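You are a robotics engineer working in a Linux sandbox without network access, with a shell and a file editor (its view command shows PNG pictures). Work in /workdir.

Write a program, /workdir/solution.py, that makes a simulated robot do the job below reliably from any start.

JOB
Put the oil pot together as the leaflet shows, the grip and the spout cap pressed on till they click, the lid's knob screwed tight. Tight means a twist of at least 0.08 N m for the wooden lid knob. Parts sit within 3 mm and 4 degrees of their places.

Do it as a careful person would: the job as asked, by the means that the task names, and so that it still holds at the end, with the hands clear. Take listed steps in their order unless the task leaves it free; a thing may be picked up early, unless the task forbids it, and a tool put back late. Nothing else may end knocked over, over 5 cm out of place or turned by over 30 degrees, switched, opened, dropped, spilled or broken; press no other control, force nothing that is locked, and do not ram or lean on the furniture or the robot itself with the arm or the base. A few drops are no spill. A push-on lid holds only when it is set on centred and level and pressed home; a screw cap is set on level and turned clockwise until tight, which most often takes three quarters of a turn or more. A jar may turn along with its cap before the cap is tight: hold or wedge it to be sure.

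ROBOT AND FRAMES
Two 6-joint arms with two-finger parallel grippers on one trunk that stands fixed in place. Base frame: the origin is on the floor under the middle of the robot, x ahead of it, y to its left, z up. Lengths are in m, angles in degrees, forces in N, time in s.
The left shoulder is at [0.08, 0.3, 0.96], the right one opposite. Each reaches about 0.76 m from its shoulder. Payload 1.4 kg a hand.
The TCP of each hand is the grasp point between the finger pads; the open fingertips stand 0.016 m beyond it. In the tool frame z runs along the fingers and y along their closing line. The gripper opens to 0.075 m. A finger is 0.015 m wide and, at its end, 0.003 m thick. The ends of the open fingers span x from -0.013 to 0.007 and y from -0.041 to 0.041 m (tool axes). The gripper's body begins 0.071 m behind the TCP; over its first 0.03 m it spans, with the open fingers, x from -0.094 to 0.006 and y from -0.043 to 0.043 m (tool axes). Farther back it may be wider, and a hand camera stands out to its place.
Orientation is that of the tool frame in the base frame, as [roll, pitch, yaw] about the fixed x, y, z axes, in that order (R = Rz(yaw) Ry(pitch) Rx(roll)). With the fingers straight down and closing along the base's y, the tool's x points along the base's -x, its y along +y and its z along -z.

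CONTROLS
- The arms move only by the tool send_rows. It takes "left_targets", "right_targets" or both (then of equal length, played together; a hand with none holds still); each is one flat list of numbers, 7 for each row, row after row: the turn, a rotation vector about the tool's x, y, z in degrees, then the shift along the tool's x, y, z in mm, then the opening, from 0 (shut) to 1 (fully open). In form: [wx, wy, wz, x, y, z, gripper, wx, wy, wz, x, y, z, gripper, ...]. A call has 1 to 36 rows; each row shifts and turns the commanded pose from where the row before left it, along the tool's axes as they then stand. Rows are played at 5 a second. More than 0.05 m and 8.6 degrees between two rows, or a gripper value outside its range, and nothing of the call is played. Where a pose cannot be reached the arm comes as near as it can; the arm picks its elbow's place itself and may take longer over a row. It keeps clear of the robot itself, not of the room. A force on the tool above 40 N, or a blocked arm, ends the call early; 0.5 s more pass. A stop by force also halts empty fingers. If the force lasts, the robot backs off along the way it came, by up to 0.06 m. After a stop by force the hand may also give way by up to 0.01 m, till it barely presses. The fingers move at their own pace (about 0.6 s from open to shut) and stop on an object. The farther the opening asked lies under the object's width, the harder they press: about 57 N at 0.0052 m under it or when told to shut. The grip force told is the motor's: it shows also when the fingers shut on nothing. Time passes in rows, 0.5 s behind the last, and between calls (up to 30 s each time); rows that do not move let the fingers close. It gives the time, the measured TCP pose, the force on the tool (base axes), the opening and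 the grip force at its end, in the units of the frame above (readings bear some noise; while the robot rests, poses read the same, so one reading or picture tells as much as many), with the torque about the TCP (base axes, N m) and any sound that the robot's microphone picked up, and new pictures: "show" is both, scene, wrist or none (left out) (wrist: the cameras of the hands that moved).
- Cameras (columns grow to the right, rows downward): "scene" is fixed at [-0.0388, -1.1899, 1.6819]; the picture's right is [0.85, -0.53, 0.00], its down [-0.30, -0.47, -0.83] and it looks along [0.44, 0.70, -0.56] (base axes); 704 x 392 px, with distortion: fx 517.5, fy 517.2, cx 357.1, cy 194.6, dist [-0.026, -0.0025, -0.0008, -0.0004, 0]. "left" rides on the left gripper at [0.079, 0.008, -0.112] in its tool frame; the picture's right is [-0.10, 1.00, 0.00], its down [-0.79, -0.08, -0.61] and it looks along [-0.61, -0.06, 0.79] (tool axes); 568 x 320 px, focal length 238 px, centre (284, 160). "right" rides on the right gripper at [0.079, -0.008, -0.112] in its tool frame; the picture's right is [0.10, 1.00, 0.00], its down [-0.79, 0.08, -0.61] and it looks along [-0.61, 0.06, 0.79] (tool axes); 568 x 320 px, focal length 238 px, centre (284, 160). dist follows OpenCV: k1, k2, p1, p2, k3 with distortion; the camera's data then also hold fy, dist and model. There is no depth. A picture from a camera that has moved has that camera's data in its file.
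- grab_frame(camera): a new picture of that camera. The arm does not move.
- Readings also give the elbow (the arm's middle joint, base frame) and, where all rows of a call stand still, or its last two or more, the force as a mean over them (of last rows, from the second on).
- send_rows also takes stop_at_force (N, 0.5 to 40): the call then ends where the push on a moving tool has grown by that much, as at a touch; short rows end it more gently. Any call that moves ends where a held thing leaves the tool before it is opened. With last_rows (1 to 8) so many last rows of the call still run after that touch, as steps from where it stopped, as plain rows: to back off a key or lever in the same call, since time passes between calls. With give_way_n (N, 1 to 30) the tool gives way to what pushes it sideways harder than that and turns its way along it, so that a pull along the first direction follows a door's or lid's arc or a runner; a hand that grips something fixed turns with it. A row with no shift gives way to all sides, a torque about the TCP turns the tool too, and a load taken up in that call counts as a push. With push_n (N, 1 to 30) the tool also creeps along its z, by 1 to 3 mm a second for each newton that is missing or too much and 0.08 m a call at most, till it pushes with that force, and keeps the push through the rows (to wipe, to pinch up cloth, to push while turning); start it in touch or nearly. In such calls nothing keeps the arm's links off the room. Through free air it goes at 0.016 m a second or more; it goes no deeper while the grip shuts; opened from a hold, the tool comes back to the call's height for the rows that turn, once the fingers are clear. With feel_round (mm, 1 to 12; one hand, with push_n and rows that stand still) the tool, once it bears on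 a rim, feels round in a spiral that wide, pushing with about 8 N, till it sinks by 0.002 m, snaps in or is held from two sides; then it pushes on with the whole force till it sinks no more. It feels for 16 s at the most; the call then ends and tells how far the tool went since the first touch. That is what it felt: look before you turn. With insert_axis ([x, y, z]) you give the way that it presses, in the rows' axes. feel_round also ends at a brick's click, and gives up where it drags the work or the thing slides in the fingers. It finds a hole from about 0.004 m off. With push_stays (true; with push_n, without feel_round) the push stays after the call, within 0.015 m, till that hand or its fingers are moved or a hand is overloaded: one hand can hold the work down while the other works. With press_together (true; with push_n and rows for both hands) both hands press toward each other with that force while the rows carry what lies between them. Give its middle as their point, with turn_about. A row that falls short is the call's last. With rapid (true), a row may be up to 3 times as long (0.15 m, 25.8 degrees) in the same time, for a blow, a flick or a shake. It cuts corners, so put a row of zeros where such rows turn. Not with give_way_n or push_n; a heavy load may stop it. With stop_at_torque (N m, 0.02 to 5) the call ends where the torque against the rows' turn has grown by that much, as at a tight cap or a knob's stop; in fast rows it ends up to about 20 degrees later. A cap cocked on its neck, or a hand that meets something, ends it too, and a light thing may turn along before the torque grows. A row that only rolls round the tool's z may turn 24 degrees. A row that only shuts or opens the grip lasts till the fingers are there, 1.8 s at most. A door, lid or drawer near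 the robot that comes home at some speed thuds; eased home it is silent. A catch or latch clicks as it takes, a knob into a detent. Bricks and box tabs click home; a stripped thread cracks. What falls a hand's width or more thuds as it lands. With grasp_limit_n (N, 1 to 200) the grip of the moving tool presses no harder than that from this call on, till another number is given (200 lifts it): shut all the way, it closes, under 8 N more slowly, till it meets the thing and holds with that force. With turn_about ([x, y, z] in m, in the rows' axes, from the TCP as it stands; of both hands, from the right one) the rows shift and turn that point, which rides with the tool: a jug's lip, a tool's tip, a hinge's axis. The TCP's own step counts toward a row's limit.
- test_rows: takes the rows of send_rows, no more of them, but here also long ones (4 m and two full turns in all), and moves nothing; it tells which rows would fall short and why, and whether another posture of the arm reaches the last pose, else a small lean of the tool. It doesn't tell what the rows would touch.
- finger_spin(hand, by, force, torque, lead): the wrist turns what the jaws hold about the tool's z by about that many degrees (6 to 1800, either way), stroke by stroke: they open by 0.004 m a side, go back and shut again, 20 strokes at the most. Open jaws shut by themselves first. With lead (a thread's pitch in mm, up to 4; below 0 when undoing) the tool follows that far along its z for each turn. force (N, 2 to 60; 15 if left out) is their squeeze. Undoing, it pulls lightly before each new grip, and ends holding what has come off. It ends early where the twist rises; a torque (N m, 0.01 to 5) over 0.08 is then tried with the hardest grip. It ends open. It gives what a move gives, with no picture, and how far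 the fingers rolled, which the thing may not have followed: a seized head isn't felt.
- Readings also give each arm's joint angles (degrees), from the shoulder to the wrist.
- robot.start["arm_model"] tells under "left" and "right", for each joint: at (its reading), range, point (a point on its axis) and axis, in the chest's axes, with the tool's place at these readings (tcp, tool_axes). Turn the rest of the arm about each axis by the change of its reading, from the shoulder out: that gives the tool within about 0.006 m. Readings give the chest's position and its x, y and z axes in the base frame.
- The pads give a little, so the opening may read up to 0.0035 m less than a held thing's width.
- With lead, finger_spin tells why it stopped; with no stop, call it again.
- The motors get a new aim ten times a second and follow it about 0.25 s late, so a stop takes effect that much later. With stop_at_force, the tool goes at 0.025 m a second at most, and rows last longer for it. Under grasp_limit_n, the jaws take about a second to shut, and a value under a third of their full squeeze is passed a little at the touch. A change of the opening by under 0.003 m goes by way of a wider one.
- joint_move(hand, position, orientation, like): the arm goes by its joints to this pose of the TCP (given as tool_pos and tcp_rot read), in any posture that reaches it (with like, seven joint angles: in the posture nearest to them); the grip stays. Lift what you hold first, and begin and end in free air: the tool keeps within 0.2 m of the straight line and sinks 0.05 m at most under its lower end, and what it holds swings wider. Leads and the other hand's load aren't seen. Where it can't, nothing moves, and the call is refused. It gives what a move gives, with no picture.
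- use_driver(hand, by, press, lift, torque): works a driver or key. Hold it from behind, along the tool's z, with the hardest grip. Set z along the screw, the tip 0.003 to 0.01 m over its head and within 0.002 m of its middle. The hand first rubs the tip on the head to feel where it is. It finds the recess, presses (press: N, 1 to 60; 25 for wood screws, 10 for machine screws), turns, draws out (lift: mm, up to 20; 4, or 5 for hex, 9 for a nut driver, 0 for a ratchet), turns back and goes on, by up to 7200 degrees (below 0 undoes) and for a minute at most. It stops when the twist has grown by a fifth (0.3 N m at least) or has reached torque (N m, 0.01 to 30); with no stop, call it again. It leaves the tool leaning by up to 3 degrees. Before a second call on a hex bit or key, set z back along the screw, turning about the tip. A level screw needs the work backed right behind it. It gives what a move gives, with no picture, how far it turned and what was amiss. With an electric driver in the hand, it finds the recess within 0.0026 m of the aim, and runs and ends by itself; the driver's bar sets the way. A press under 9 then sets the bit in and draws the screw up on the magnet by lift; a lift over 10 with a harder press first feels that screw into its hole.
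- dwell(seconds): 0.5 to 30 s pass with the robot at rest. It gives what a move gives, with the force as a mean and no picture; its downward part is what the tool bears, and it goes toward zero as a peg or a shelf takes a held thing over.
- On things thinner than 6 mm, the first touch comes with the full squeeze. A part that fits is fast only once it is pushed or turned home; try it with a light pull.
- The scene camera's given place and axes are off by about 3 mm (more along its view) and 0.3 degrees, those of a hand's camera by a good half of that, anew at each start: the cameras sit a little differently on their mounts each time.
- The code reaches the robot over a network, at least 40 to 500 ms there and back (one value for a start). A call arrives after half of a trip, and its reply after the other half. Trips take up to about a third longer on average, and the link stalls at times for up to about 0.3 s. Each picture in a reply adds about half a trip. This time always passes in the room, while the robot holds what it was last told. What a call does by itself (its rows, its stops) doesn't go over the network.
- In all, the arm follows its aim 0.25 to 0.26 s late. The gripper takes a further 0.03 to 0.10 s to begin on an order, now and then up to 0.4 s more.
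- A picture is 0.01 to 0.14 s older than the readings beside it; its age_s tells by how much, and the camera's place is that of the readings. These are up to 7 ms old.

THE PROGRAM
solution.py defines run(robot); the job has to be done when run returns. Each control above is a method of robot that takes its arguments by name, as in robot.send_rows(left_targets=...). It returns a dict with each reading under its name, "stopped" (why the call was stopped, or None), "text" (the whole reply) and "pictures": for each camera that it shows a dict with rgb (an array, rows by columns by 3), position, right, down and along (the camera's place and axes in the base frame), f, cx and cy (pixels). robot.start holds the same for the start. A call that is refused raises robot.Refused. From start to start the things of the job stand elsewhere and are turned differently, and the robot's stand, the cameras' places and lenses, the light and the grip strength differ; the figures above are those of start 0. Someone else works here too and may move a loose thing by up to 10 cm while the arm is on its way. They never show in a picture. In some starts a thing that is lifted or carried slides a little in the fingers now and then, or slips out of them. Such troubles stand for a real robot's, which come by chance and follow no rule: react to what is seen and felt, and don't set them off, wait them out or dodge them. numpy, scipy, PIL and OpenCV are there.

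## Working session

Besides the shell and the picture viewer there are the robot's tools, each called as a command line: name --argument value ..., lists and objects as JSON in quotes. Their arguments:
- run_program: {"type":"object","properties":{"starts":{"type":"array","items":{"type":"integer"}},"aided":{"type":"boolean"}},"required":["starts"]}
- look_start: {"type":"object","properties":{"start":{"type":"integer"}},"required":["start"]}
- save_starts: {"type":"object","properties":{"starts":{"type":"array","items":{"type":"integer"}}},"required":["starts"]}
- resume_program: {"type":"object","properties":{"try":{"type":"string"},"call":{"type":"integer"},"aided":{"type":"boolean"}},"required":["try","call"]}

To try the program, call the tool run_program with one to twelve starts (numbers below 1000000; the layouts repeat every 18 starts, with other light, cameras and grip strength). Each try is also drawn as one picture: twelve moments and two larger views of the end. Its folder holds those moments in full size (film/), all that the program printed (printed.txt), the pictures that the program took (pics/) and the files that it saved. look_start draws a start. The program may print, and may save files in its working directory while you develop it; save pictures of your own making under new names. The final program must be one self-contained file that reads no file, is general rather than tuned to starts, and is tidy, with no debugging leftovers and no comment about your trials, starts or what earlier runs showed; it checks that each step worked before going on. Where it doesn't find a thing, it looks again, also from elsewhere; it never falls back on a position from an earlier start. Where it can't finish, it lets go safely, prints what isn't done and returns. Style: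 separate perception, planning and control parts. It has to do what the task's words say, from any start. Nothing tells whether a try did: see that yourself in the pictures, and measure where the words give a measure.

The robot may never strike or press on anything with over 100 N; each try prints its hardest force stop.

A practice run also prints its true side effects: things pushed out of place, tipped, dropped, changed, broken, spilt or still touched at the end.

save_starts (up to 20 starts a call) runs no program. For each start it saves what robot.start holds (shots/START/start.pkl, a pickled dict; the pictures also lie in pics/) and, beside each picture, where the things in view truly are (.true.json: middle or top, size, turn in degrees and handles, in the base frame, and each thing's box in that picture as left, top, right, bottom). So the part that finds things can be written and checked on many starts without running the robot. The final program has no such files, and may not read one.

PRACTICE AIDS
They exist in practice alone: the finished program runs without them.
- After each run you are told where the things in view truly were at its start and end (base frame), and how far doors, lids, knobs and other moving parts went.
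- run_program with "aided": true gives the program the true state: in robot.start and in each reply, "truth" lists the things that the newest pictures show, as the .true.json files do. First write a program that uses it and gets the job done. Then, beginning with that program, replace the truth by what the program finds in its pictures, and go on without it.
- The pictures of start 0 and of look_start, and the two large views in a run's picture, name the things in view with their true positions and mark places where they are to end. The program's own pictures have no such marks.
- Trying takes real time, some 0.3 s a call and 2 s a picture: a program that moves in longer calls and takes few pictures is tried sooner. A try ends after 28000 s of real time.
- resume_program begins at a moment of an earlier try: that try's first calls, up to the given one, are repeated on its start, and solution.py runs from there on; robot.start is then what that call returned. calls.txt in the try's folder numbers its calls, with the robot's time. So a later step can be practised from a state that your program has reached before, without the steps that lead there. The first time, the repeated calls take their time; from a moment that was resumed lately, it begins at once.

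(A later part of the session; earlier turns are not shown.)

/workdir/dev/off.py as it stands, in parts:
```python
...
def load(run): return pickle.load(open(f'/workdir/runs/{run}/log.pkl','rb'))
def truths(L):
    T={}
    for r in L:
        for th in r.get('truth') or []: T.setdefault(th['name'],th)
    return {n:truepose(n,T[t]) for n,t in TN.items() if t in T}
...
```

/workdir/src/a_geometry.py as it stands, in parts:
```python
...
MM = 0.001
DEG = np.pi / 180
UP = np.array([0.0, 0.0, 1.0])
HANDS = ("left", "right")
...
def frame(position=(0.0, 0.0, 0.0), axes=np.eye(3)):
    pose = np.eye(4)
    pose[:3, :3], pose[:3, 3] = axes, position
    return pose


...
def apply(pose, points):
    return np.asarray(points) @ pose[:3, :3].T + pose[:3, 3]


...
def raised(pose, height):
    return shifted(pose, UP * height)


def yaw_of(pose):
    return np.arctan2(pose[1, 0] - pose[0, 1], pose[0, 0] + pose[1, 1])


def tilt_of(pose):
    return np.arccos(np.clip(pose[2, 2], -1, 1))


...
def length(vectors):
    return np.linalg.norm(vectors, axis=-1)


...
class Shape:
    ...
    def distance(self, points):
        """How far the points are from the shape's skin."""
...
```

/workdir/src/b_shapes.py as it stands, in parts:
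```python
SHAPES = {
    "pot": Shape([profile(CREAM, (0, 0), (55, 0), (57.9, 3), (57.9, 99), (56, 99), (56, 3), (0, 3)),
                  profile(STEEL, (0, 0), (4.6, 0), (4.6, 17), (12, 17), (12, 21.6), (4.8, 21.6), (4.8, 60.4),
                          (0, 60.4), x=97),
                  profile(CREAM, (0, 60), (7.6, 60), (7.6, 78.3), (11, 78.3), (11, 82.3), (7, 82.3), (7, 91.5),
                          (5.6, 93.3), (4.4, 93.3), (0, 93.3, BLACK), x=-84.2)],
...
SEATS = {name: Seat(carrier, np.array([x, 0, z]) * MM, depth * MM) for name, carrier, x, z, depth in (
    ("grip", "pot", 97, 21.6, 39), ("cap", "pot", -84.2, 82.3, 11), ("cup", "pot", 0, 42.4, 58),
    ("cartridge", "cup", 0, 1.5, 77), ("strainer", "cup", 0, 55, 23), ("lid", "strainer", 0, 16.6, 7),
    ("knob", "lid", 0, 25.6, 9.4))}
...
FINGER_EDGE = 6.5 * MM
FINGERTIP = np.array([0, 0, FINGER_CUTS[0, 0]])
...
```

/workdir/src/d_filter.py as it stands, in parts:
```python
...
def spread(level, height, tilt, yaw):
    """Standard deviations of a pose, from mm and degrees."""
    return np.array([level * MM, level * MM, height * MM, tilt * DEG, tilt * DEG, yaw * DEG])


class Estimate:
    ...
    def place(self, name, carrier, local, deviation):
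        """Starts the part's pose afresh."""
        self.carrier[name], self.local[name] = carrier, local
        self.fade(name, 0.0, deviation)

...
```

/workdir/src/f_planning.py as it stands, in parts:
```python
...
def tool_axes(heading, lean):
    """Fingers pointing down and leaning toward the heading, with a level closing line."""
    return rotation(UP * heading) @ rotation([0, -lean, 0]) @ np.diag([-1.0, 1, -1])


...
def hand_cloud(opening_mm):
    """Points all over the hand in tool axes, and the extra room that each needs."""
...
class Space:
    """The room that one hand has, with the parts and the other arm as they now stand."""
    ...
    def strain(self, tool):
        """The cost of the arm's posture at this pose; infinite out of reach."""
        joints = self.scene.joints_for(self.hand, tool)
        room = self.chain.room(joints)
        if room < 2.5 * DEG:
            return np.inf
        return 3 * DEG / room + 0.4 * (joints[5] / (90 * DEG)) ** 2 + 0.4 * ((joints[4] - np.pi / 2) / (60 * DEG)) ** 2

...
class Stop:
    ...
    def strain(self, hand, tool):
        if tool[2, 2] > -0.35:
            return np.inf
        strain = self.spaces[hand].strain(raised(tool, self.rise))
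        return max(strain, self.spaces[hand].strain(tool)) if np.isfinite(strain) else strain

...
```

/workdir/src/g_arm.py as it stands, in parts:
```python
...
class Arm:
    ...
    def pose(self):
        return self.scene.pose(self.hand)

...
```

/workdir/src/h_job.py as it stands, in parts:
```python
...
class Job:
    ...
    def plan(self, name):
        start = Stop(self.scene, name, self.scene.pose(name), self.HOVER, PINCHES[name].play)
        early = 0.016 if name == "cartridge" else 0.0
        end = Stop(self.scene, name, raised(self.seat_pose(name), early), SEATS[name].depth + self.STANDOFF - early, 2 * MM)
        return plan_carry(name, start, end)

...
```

```bash
cd /workdir; cat runs/008_start1/trace.txt | cut -c1-260; ls runs/008_start1 runs/008_start1/film
```

```text
[4]   travel left [367.7 412.  989.2] q [-20.  15.  85.  73.  91.   0.] err [ 1.4  0.9 -0.9 -0.2 -0.4 -0. ]
[7]   travel left [382.5 243.1 989.2] q [10. 15. 85. 72. 90.  0.] err [ 0.1 -1.1  0.8 -0.2 -0.1 -0.4]
[10]   travel left [333.9  70.2 989.2] q [39. 22. 75. 75. 89. -0.] err [-1.8 -1.1 -1.3  0.1  0.1 -0.3]
[13]   travel left [285.5 382.1 999.2] q [-20.  -4. 103.  73.  90.   0.] err [-0.9  0.6 -0.5 -0.  -0.1  0.1]
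[14]   travel right [ 367.7 -412.   989.2] q [-20.  15.  85.  72.  91.   0.] err [-0.6 -0.7 -0.1  0.2 -0.2 -0.2]
[17]   travel right [ 382.5 -243.1  989.2] q [10. 15. 85. 72. 90.  0.] err [-0.3  1.2 -0.3  0.1 -0.   0.3]
[20]   travel right [333.9 -70.2 989.2] q [39. 21. 76. 74. 89. -0.] err [-0.7  1.9 -1.3 -0.3  0.3  0.3]
[23]   travel right [ 285.5 -382.1  999.2] q [-20.  -4. 103.  73.  90.   0.] err [-1.1  0.6  0.6 -0.  -0.3 -0.3]
[23] look 0 scene 
[23]   search 0 pot False [(0.66, [498.0, 28.0])] 
[23]   search 0 cup True [(0.96, [501.0, 225.0]), (0.96, [523.0, 231.0])] err[-2.4 10.5  0. ] tilt 0.0/0
[23]   search 0 cartridge False [(0.37, [492.0, 88.0]), (0.27, [492.0, -22.0])] 
[23]   search 0 grip True [(0.93, [358.0, 88.0])] err[-3.5  7.5 -0. ] tilt 0.0/0
[23]   search 0 cap True [(0.83, [392.0, 28.0])] err[-2.3  7.9 -0. ] tilt 0.0/0
[23] look 1 left cup+.96/52/1.0/1.0/1 grip+.89/24/1.0/1.0/0 cap+1.00/13/.8/1.0/0 cup+.99/137/.9/1.0/3
[23]   search 1 strainer False [(0.26, [604.0, 290.0])] 
[23]   search 1 lid True [(0.9, [405.0, 403.0]), (0.89, [405.0, 403.0])] err[-0.6  2.7 -2.9] tilt 0.5/0
[23] look 2 left lid+.89/97/1.0/1.0/2 cup+.96/108/1.0/1.0/3 grip+.91/64/.9/1.0/2 cap+1.00/25/1.0/.7/0 lid+1.00/77/1.0/.7/3
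[23]   search 2 pot True [(0.85, [494.0, 17.0])] err[ 4.2  8.3 -0. ] tilt 0.0/0 yaw 91.0
[23]   search 2 strainer False [(0.41, [501.0, -193.0])] 
[23] look 3 left pot+.88/113/1.0/.9/1 pot+.86/106/.9/.6/3 cup+.82/116/.9/1.0/0 grip+.97/67/1.0/1.0/0 cap+1.00/28/1.0/1.0/0
[23]   search 3 strainer True [(0.62, [501.0, -188.0])] err[ 13.6 -11.7   0.3] tilt 0.0/0 yaw 91.0
[23]   search 3 knob True [(0.89, [382.0, -253.0]), (0.84, [378.0, -249.0])] err[ 0.3  0.3 -0. ] tilt 0.0/0
[23] look 4 right stra+.62/29/1.0/.9/1 knob+.94/16/.9/.6/0 stra+.71/72/1.0/1.0/2 knob+1.00/42/1.0/1.0/1
[23]   search 4 cartridge True [(1.0, [411.0, -346.0])] err[-0.3 -0.7 -0. ] tilt 0.0/0
[23] look 5 right cart+1.00/128/1.0/1.0/2 pot+.85/94/1.0/.8/1 cart+.85/116/1.0/1.0/1 stra+.73/69/1.0/1.0/0 grip+.98/62/1.0/1.0/0 knob+1.00/44/1.0/1.0/0 cap+1.00/30/1.0/1.0/0
[23] look 6 right pot+.87/96/1.0/.8/2 cup+.93/43/1.0/.7/0 stra+.71/83/1.0/1.0/1 grip+.86/25/1.0/.3/0 cap+.96/27/1.0/1.0/0
[23]   search 0 lid False [(0.38, [407.0, 409.0]), (0.31, [401.0, 409.0])] err[-3.9  0.2 -1.2] tilt 0.6/0
[23] look 0 scene pot+.80/73/.9/1.0/4 cup+.96/52/1.0/1.0/0 stra+.87/20/1.0/.3/0 grip+.89/24/1.0/1.0/0 cap+1.00/13/.8/1.0/0 lid-.28/11/1.0/1.0/-1
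[23]   turn strainer [53.8 -5.1] err[-0.9  0.7  0.3] tilt 0.0/0 yaw 1.0
[23]   turn pot [102.5  -1.1] err[-1.7  1.1 -0.1] tilt 0.0/0 yaw 1.0
[23] survey 88.95136880874634 [[ 355. -380.]
 [ 575.  410.]]
[23] pot err[-1.7  1.1 -0.1] tilt 0.0/0 yaw 1.0
[23] cup err[-2.8  2.5  0.1] tilt 0.1/0
[23] cartridge err[ 0.2 -0.2 -0.1] tilt 0.0/0
[23] strainer err[-0.9  0.7  0.3] tilt 0.0/0 yaw 1.0
[23] grip err[-2.7  1.3 -0.1] tilt 0.0/0
[23] knob err[-0.1  0.3  0.1] tilt 0.0/0
[23] cap err[-2.   0.7  0. ] tilt 0.0/0
[23] lid err[-3.9  0.2 -1.2] tilt 0.6/0
[23] CHECKPOINT grip
[23] plan grip 0.22872895533508064 right 19.99999999999997 0.22928524017333984
[24]   travel right [356.6  73.6 891.2] q [52. 37. 74. 47. 87. -5.] err [-1.3  0.6 -2.9 -0.2  0.1  0.2]
[26] look 7 right pot+.67/173/.8/.5/3 cup+.89/89/1.0/.2/0 grip+.93/99/1.0/1.0/0 cap+1.00/24/1.0/.3/0 lid?1.00/11/.0/.0/-1
[28]   settle right True [ 0.5  1.  -0.6  0.2 -0.   0.1]
[31]   settle right True [ 0.2 -0.4  0.8 -0.  -0.  -0. ]
[32]   TEXT {'grasp_limit_n': 40} right joints allow a turn about the tool's z of: [120.0, -110.0]
[32]   fingers right 0.0 -> 26.9 39.0
[36] look 8 right pot+.65/174/.9/.4/2 cup+.75/76/1.0/.1/1 grip+.99/75/1.0/1.0/1 cap+1.00/39/1.0/.7/0
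[36] grip err[-1.1  0.9  0. ] tilt 0.9/1 [-0.9 -0.8 -0.7 -0.1 -0.1  0.3]
[37]   travel right [487.5 -83.2 914.8] q [27. 37. 69. 52. 93. 12.] err [ 0.9  0.4 -3.2 -0.2  0.4 -0.2]
[39] look 9 right pot+.81/267/.9/1.0/2 cup+.93/92/1.0/.9/1 stra+.60/58/1.0/.2/0 grip+1.00/74/1.0/1.0/1
[40]   travel left [417.   33.1 935.8] q [ 30.   9. 118.   2.  70. -18.] err [-2.7 -1.8 -2.9  0.1  0.2 -0.7]
[42] look 10 left pot+.75/199/1.0/.4/4 cart+.55/46/1.0/1.0/1 stra+.62/53/.9/1.0/1 grip+.81/29/1.0/.6/0 knob+.82/31/.9/1.0/1
[42] grip err[-0.7  0.7  0. ] tilt 0.4/1 pot err[-1.4  0.4 -0.1] tilt 0.0/0 yaw 0.5
[48]   settle right True [-0.6  0.2 -1.   0.   0.  -0. ]
[48] CHECKPOINT grip_over
[49] down rel [ 0.1 -0.1 43.1] lag [-0.9 -1.8 -2.9] F [ 3.  -0.1  0.4] w 26.9
[50] down rel [ 0.1 -0.1 41. ] lag [-0.9 -1.9 -2. ] F [-0.2  0.  -0.1] w 26.9
[51] down rel [-0.   0.3 38.7] lag [-1.  -1.6 -1.3] F [1.2 0.7 0.2] w 26.9
[52] down rel [-0.1  0.1 35.7] lag [-1.2 -1.7 -1.3] F [1.5 0.8 1.8] w 26.9
[53] down rel [ 0.1  0.6 33.7] lag [-0.9 -1.9 -0.3] F [ 0.3 -0.1 -0.1] w 26.9
[54] down rel [-0.2  0.8 31.7] lag [-1.  -1.9  0.8] F [1.  0.4 1.4] w 26.9
[55] down rel [-0.5 -0.  28.9] lag [-1.7 -1.5  1. ] F [-1.7 -0.3 -0.3] w 26.9
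[56] down rel [ 0.4 -0.  27.5] lag [-1.2 -1.6  2.6] F [2.3 2.7 1.5] w 26.9
[57] down rel [ 0.3  0.  25.4] lag [-1.  -1.5  3.6] F [0.4 0.3 1.4] w 26.9
[58] down rel [ 0.4 -0.2 22.1] lag [-1.1 -1.5  3.2] F [1.  0.9 1.3] w 26.9
[59] down rel [ 0.2 -0.3 18.6] lag [-1.1 -1.4  2.7] F [-0.9 -0.8  0.8] w 26.9
[60] down rel [-0.2  0.3 16.2] lag [-1.3 -1.1  3.3] F [2.8 0.5 1.9] w 26.9
[61] down rel [-0.4  0.4 12.5] lag [-1.  -1.5  2.7] F [0.9 0.5 0.8] w 26.9
[62] down rel [-0.3  0.  10.7] lag [-1.2 -1.5  3.8] F [-0.5  0.5  1.1] w 26.9
[63] down rel [-0.7 -0.1  3.3] lag [-1.9 -1.6 -0.5] F [3.3 2.7 0.7] w 26.9
[64] down rel [-0.4  0.6  2.4] lag [-2.  -1.1  1.6] F [-1.8 -0.3  0.1] w 26.9
[65] down rel [-0.1  0.   0.9] lag [-2.  -1.1  3.1] F [-2.2 -1.3  1.2] w 26.9
[66] down rel [0.  0.  0.7] lag [-1.7 -1.4  5.9] F [-1.2 -0.9  4.4] w 26.9
[67]   TEXT {} right joints allow a turn about the tool's z of: [100.0, -130.0] | heard: snap
[67] down rel [ 0.1 -0.6  0.2] lag [-2.  -1.3  8.3] F [3.4 1.3 1.4] w 26.9
[68] down rel [-0.1 -0.5 -0.4] lag [-2.1 -1.5 10.8] F [1.6 0.9 5.4] w 26.9
[69] down rel [ 0.3  0.  -0.4] lag [-2.4 -1.4 13.8] F [3.7 0.4 6.1] w 26.9
[71] look 11 left pot+.80/218/1.0/.4/0 cart+.55/44/1.0/1.0/0 stra+.63/52/.9/.8/0 grip+.95/19/1.0/.1/0 knob+.84/32/.9/1.0/0
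[72]    TRUE grip [0.494, -0.083, 0.843] 50.0 0 err[ 0.1  0.2 -0.7] tilt 0.4/0
[72]    TRUE pot [0.496, 0.007, 0.838] -91.0 0 err[-1.3  0.4 -0.1] tilt 0.1/0 yaw 0.5
[73]   TEXT {'push_n': 12, 'insert_axis': [0.34776727834670135, 0.002857484340511484, 0.9375765328198928]} right joints allow a turn about the tool's z of: [100.0, -130.0]
[73] push rel [ 0.9 -0.1 -1.1] lag [-2.2 -1.4 12.8] F [ 1.4  0.8 12.2] w 26.9
[75] look 12 left pot+.81/219/1.0/.4/1 cart+.54/43/1.0/1.0/0 stra+.67/54/.9/.8/0 grip+1.00/20/1.0/.1/1 knob+.79/30/.9/1.0/0
[76]   TEXT {'push_n': 20, 'insert_axis': [0.3524000671770972, 0.00355550936474992, 0.9358426956528191]} right joints allow a turn about the tool's z of: [100.0, -130.0]
[76] push rel [ 1.4  0.3 -2.2] lag [-2.3 -0.9 11.5] F [-1.  -0.9 17.8] w 26.7
[78] look 13 left pot+.78/211/1.0/.4/1 cart+.54/43/1.0/1.0/0 stra+.66/53/.9/.8/0 grip+.85/17/1.0/.1/1 knob+.79/30/.9/1.0/0
[79]   TEXT {'push_n': 30, 'insert_axis': [0.36429414061419396, 0.002707513903644663, 0.9312800054133168]} right joints allow a turn about the tool's z of: [100.0, -130.0]
[79] push rel [ 1.7  0.4 -4.3] lag [-1.9 -0.7  9.5] F [-6.4 -3.5 25.3] w 26.7
[81] look 14 left pot+.82/220/1.0/.4/3 cart+.53/42/.9/1.0/0 stra+.65/53/.9/.8/0 grip+.80/16/1.0/.1/1 knob+.87/33/.9/1.0/0
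[82]    TRUE grip [0.495, -0.083, 0.843] 50.0 0 err[-0.4  0.2 -4.9] tilt 1.5/0
[82]    TRUE pot [0.496, 0.007, 0.838] -91.0 0 err[-1.3  0.3 -0.1] tilt 0.1/0 yaw 0.6
[83]   fingers right 35.8 -> 35.6 0.0
[83] open rel [ 13.9   4.4 -39.1] lag [ 10.2   2.2 -25. ] F [-1.6 -2.4 15. ] w 35.6
[84] up rel [0. 0. 0.] lag [  0.8  -0.7 -43.7] F [-0.3 -0.6  6. ] w 35.4
[86] look 15 right pot+.82/172/1.0/.9/2 stra?.47/72/1.0/.3/-1 grip+.98/79/1.0/1.0/4
[88] look 16 left pot+.79/216/.9/.4/8 cart+.81/26/.9/.3/0 stra+.65/53/.8/.9/0 grip+.93/14/1.0/.0/0 knob+.89/34/.9/1.0/0
[89]    TRUE grip [0.497, -0.08, 0.843] 50.0 0 err[-1.5  0.8  0.5] tilt 0.3/0
[89]    TRUE pot [0.497, 0.01, 0.838] -90.0 0 err[-1.8  0.6 -0.1] tilt 0.1/0 yaw 0.1
[89] grip [96.8  0.4 22.4  0.4  0.1 -0. ]
[89] CHECKPOINT cap
[89] plan cap 2.123433306310944 left 35.0 1.8351635932922363
[90]   travel right [ 285.5 -382.1  999.2] q [-20.  -5. 118.  58.  91.   3.] err [-1.3 -3.  60.8  0.1 -0.2 -0.1]
[91]   travel left [382.8  19.2 857.9] q [ 47.  25. 105.  25. 115.  38.] err [-0.8 -0.9 -2.5  0.3  0.3 -0.1]
[93]   search 17 pot True [(0.56, [623.0, 14.0])] err[169.8 211.   -6.7] tilt 11.9/0 yaw 107.0
[93] look 17 left pot-.13/20/.6/.5/-1 cup+.76/183/1.0/1.0/5 stra-.15/22/.2/1.0/-1 grip-.00/0/.0/.8/-1 cap+1.00/61/1.0/1.0/1 pot+.65/30/.9/.9/6
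[95]   settle left True [ 0.8  0.3 -0.4 -0.1 -0.1 -0.1]
[98]   settle left True [-0.1 -0.8  0.2  0.   0.1 -0. ]
[99]   TEXT {'grasp_limit_n': 40} left joints allow a turn about the tool's z of: [160.0, -80.0]
[99]   fingers left 0.0 -> 20.8 34.8
[102] look 18 left pot?.20/2/1.0/.4/-1 cup+.77/189/.9/1.0/0 stra-.13/19/.2/1.0/-1 cap+1.00/29/1.0/.9/2
[102] cap err[0.4 0.9 0.6] tilt 0.6/1 [-1.1  0.8 -0.7  0.  -0.1  0. ]
[103]   TEXT {} left hand out of reach, approached as far as the arm can: row 19 (row 19: joint 4 at its end (1 is at the shoulder); short by 0.004 m and 3.0 degrees) | left joints allow a turn about the tool's z of: [0.0, -30.0]
[103] Traceback (most recent call last):
  File "solution.py", line 1480, in run
    job.bring(name,carry); say(name,tdiff(sc,name),'pot',tdiff(sc,'pot'))
    ~~~~~~~~~^^^^^^^^^^^^
  File "solution.py", line 1389, in bring
    arm.travel(self.tool_for(name, carry, raised(self.seat_pose(name), seat.depth + self.STANDOFF + 0.004)))
    ~~~~~~~~~~^^^^^^^^^^^^^^^^^^^^^^^^^^^^^^^^^^^^^^^^^^^^^^^^^^^^^^^^^^^^^^^^^^^^^^^^^^^^^^^^^^^^^^^^^^^^^^
  File "solution.py", line 1430, in g
    r=f(self,*a,**k)
  File "solution.py", line 1247, in travel
    raise Setback(f"the {self.hand} hand was stopped on its way")
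<run_path>.Setback: the left hand was stopped on its way

runs/008_start1:
calls.txt
ck_cap.pkl
ck_grip.pkl
ck_grip_over.pkl
film
film.png
pics
printed.txt
solution.py
spy.pkl
trace.txt

runs/008_start1/film:
00_0s.png
01_6s.png
02_29s.png
03_44s.png
04_78s.png
05_89s.png
06_108s.png
07_122s.png
08_138s.png
09_152s.png
10_182s.png
11_194s.png
```

View /workdir/start0/pics/000_scene.png

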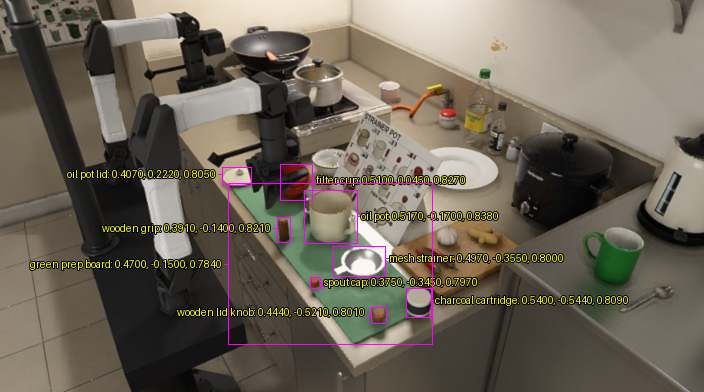

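```bash
cd /workdir && cat dev/t3.py; ls shots/0 shots/0/pics; cat shots/0/pics/*scene.true.json | head -40; sed -n 1,30p runs/008_start1/calls.txt | cut -c1-150; cat runs/008_start1/printed.txt | head -20
```

```text
exec(open('/workdir/dev/off.py').read())
import json
for st in [int(a) for a in sys.argv[1:]] or range(18):
    S=pickle.load(open(f'/workdir/shots/{st}/start.pkl','rb')); t=time.time()
    tr=json.load(open(glob.glob(f'/workdir/shots/{st}/pics/*scene*.true.json')[0])); tr=tr['things'] if isinstance(tr,dict) else tr
    TP=truths([{'truth':tr}]); b=[x for x in tr if 'green prep' in x['name']]
    E=Scene({h:Chain(S,h) for h in HANDS}); E.note(S); v=E.add_view('scene',S['pictures']['scene']); E.find_board(); arms=E.arms(v)
    msg=f"{st} board {((E.board-b[0]['centre'][:2])*100).round().astype(int).ravel() if b else E.board.ravel()}"
    for n in SHAPES:
        ok=E.search(v,n,arms,E.board+[[-.02,-.06],[.04,.06]]); sc=E.last_sightings
        msg+=f" {n[:4]}:"+('-' if not sc else f"{sc[0][0]:.2f}/"+(f"{length((sc[0][1]-TP[n])[:2,3])*1000:.0f}" if n in TP else '?'))
        if ok and n in E.unturned:
            E.find_turn(n); msg+='[%.0f/%.0f'%E.last_turn+(']' if n in E.unturned or n not in TP else ' %.0f]'%(wrapped(yaw_of(E.pose(n))-yaw_of(TP[n]))/DEG))
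    print(msg,round(time.time()-t,1))
shots/0:
pics
start.pkl

shots/0/pics:
000_left.json
000_left.png
000_left.true.json
000_right.json
000_right.png
000_right.true.json
000_scene.json
000_scene.png
000_scene.true.json
{"time_s": 0.0, "things": [{"name": "oil pot", "centre": [0.517, -0.17, 0.838], "size": [0.204, 0.116, 0.1], "yaw": 104.0, "tilt": 0, "foot_top_z": [0.788, 0.888], "box": [304, 190, 357, 243]}, {"name": "filter cup", "centre": [0.51, 0.045, 0.827], "size": [0.12, 0.12, 0.078], "yaw": -90.0, "tilt": 0, "foot_top_z": [0.788, 0.866], "box": [280, 164, 312, 200]}, {"name": "charcoal cartridge", "centre": [0.54, -0.544, 0.809], "size": [0.056, 0.056, 0.042], "yaw": 61.0, "tilt": 0, "foot_top_z": [0.788, 0.83], "box": [406, 288, 431, 317]}, {"name": "mesh strainer", "centre": [0.497, -0.355, 0.8], "size": [0.111, 0.138, 0.025], "yaw": -90.0, "tilt": 0, "foot_top_z": [0.788, 0.813], "box": [333, 246, 385, 276]}, {"name": "oil pot lid", "centre": [0.407, 0.222, 0.805], "size": [0.112, 0.112, 0.035], "yaw": -147.0, "tilt": 0, "foot_top_z": [0.788, 0.823], "box": [222, 167, 251, 185]}, {"name": "wooden lid knob", "centre": [0.444, -0.521, 0.801], "size": [0.034, 0.033, 0.026], "yaw": 87.0, "tilt": 0, "foot_top_z": [0.788, 0.814], "box": [371, 307, 386, 323]}, {"name": "wooden grip", "centre": [0.391, -0.14, 0.821], "size": [0.028, 0.027, 0.066], "yaw": 32.0, "tilt": 0, "foot_top_z": [0.788, 0.854], "box": [277, 217, 290, 242]}, {"name": "spout cap", "centre": [0.375, -0.345, 0.797], "size": [0.022, 0.021, 0.018], "yaw": -115.0, "tilt": 0, "foot_top_z": [0.788, 0.806], "box": [310, 277, 320, 288]}, {"name": "green prep board", "centre": [0.47, -0.15, 0.784], "size": [0.8, 0.22, 0.008], "yaw": -90.0, "tilt": 0, "foot_top_z": [0.78, 0.788], "box": [228, 183, 432, 344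]}]}1 3.1 s send_rows
2 6.0 s send_rows
3 6.4 s grab_frame
4 9.5 s send_rows
5 11.0 s dwell
6 11.4 s grab_frame
7 15.3 s send_rows
8 16.7 s dwell
9 17.2 s grab_frame
10 21.3 s send_rows
11 22.6 s dwell
12 23.1 s grab_frame
13 29.4 s send_rows
14 32.3 s send_rows
15 33.8 s dwell
16 34.1 s grab_frame
17 38.0 s send_rows
18 39.4 s dwell
19 39.8 s grab_frame
20 43.9 s send_rows
21 45.3 s dwell
22 45.7 s grab_frame
23 52.0 s send_rows
24 72.7 s send_rows
25 74.1 s dwell
26 74.5 s grab_frame
27 77.0 s send_rows
28 78.3 s send_rows
29 79.4 s send_rows
30 80.6 s send_rows
Traceback (most recent call last):
  File "solution.py", line 1480, in run
    job.bring(name,carry); say(name,tdiff(sc,name),'pot',tdiff(sc,'pot'))
    ~~~~~~~~~^^^^^^^^^^^^
  File "solution.py", line 1389, in bring
    arm.travel(self.tool_for(name, carry, raised(self.seat_pose(name), seat.depth + self.STANDOFF + 0.004)))
    ~~~~~~~~~~^^^^^^^^^^^^^^^^^^^^^^^^^^^^^^^^^^^^^^^^^^^^^^^^^^^^^^^^^^^^^^^^^^^^^^^^^^^^^^^^^^^^^^^^^^^^^^
  File "solution.py", line 1430, in g
    r=f(self,*a,**k)
  File "solution.py", line 1247, in travel
    raise Setback(f"the {self.hand} hand was stopped on its way")
<run_path>.Setback: the left hand was stopped on its way
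```

```bash
cd /workdir && cat > dev/t4.py <<'EOF'
exec(open('/workdir/dev/off.py').read())
import json
class R:
    def __init__(s,S): s.start=S
def truejob(st):
    S=pickle.load(open(f'/workdir/shots/{st}/start.pkl','rb'))
    tr=[]
    for f in glob.glob(f'/workdir/shots/{st}/pics/*.true.json'): tr+=json.load(open(f))['things']
    if st==1:
        for r in load('007_start1'): tr+=r.get('truth') or []
    TP=truths([{'truth':tr}]); b=[x for x in tr if 'green prep' in x['name']]
    job=Job(R(S)); E=job.scene
    if not b or 'pot' not in TP: return None
    E.board=np.array(b[0]['centre'][:2])+np.array([[-.11,-.4],[.11,.4]])
    for n,T in TP.items(): E.place(n,None,T,spread(1,1,1,1))
    return job
if __name__=='__main__':
  for st in [int(a) for a in sys.argv[1:]] or range(18):
    job=truejob(st); t=time.time()
    if job is None: print(st,'no truth'); continue
    E=job.scene; p=E.pose('pot')
    msg=f"{st:2d} pot {p[0,3]:.2f} {p[1,3]:5.2f} {yaw_of(p)/DEG:4.0f} r {min(length((p[:3,3]-E.chains[h].base)[:2]) for h in HANDS):.2f}"
    for n in SEATS:
        if n in E.local:
            c=job.plan(n)
            msg+=f" {n[:4]}:"+('-------' if c.hand is None else f"{c.hand[0]}{180-tilt_of(c.pick)/DEG:2.0f}/{c.cost:3.1f}")
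        else: msg+=f" {n[:4]}:   ?   "
        E.place(n,SEATS[n].carrier,frame(SEATS[n].foot),spread(1,1,1,1))
    print(msg,round(time.time()-t,1),flush=True)
EOF
export OMP_NUM_THREADS=1; python dev/t4.py
```

```text
 0 pot 0.52 -0.18  104 r 0.48 grip:r20/0.3 cap:r20/1.4 cup:r25/1.4 cart:r20/0.9 stra:------- lid:r40/1.2 knob:r20/0.3 2.5
 1 pot 0.50  0.01  -91 r 0.52 grip:r20/0.2 cap:l35/2.1 cup:l25/1.3 cart:r25/1.7 stra:r20/0.4 lid:l25/0.3 knob:r30/0.6 4.0
 2 pot 0.43  0.00  -19 r 0.47 grip:l30/2.3 cap:l15/1.3 cup:l20/1.2 cart:r15/0.6 stra:r20/0.3 lid:l20/0.2 knob:r20/0.3 3.4
 3 pot 0.51 -0.01   71 r 0.54 grip:l25/0.3 cap:r20/1.5 cup:l30/1.5 cart:r30/2.2 stra:r45/3.8 lid:l30/0.6 knob:r30/0.6 3.0
 4 pot 0.47 -0.13  178 r 0.44 grip:r20/0.2 cap:r25/1.5 cup:r25/1.3 cart:r15/0.5 stra:------- lid:l40/1.2 knob:r20/0.2 2.6
 5 pot 0.45 -0.05  -89 r 0.46 grip:r20/0.2 cap:r20/1.5 cup:l25/1.3 cart:r15/0.6 stra:------- lid:l25/0.4 knob:r20/0.2 3.5
 6 pot 0.54 -0.04  178 r 0.55 grip:l20/0.3 cap:r40/2.6 cup:l35/1.8 cart:r30/2.2 stra:------- lid:l35/0.9 knob:r30/0.6 2.1
 7 pot 0.50  0.05  -90 r 0.51 grip:r20/0.2 cap:l35/2.1 cup:l20/1.3 cart:r30/2.5 stra:r25/0.5 lid:l20/0.3 knob:r35/0.9 2.2
 8 pot 0.50 -0.14  -90 r 0.47 grip:r20/0.2 cap:r20/1.4 cup:r30/1.5 cart:r15/0.6 stra:r20/0.2 lid:l45/1.7 knob:r20/0.3 2.3
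 9 pot 0.40  0.05  -90 r 0.42 grip:r20/0.2 cap:l15/1.4 cup:l20/1.1 cart:r15/0.7 stra:r20/0.6 lid:l15/0.2 knob:   ?    3.2
10 no truth
11 pot 0.55  0.00  -90 r 0.57 grip:r25/0.3 cap:l25/1.5 cup:l35/1.8 cart:------- stra:r25/0.4 lid:l35/0.8 knob:r35/0.9 2.5
12 pot 0.50 -0.10  -90 r 0.48 grip:r30/0.6 cap:l30/1.7 cup:r35/1.8 cart:r15/0.7 stra:------- lid:l40/1.2 knob:r20/0.3 2.9
13 no truth
14 pot 0.50  0.01  -90 r 0.53 grip:r35/0.8 cap:r35/2.2 cup:l25/1.3 cart:l25/1.8 stra:r20/0.9 lid:l25/0.4 knob:r30/0.6 2.7
15 pot 0.49 -0.05  -89 r 0.50 grip:r35/1.0 cap:l20/1.5 cup:l30/1.5 cart:r20/0.9 stra:r 5/2.2 lid:l30/0.6 knob:r20/0.3 2.6
16 pot 0.54  0.04  -85 r 0.55 grip:l40/2.0 cap:l20/1.4 cup:l30/1.5 cart:------- stra:r25/0.5 lid:l30/0.5 knob:l35/1.1 2.4
17 pot 0.43 -0.10   -3 r 0.42 grip:r20/0.2 cap:l25/1.6 cup:l25/1.4 cart:r20/0.9 stra:r15/1.6 lid:l30/0.5 knob:r20/0.2 3.6
```

```bash
cd /workdir && cat > /tmp/a.py <<'EOF'
exec(open('/workdir/dev/t4.py').read().split("if __name__")[0])
job=truejob(11); E=job.scene
for dx,z0 in ((0,28),(3,29),(4,31)):
  out=[]
  for lean in range(10,50,5):
    ax=tool_axes(0,lean*DEG); tool=frame(np.array([dx,0,z0])*MM+UP*FINGER_EDGE*np.sin(lean*DEG)-ax@FINGERTIP,ax)
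    pts,room=hand_cloud(59)
    for e in range(60,-1,-1):
        g=(SHAPES['cup'].distance(apply(raised(tool,(e+1.5)*MM),pts))-0*room).min()
        if g<1.5*MM: break
    out.append((lean,e))
  print(dx,z0,out)
sp=Space(E,'right')
for z in (0.86,0.88,0.9,0.92,0.94,0.96,0.98):
    row=[]
    for r in (.45,.5,.55,.58,.6,.63,.66):
        for lean in range(0,80):
            if np.isfinite(sp.strain(frame([.06+r,-.3,z],tool_axes(0,lean*DEG)))): break
        row.append(lean)
    print(z,row)
print(np.degrees(E.chains['right'].limits).T)
EOF
export OMP_NUM_THREADS=1; python /tmp/a.py
```

```text
0 28 [(10, 9), (15, 4), (20, 4), (25, 8), (30, 12), (35, 16), (40, 20), (45, 24)]
3 29 [(10, 10), (15, 4), (20, 3), (25, 3), (30, 9), (35, 13), (40, 17), (45, 21)]
4 31 [(10, 9), (15, 2), (20, 1), (25, 1), (30, 6), (35, 11), (40, 15), (45, 18)]
0.86 [0, 8, 20, 27, 31, 38, 45]
0.88 [0, 10, 21, 28, 32, 39, 46]
0.9 [1, 11, 23, 29, 34, 41, 48]
0.92 [3, 13, 24, 31, 35, 42, 49]
0.94 [5, 15, 26, 33, 37, 44, 51]
0.96 [8, 18, 28, 35, 39, 45, 52]
0.98 [11, 20, 31, 37, 41, 47, 54]
[[-148.  -88.   24.  -88.    2. -118.]
 [ 173.  118.  175.   88.  178.  118.]]
```

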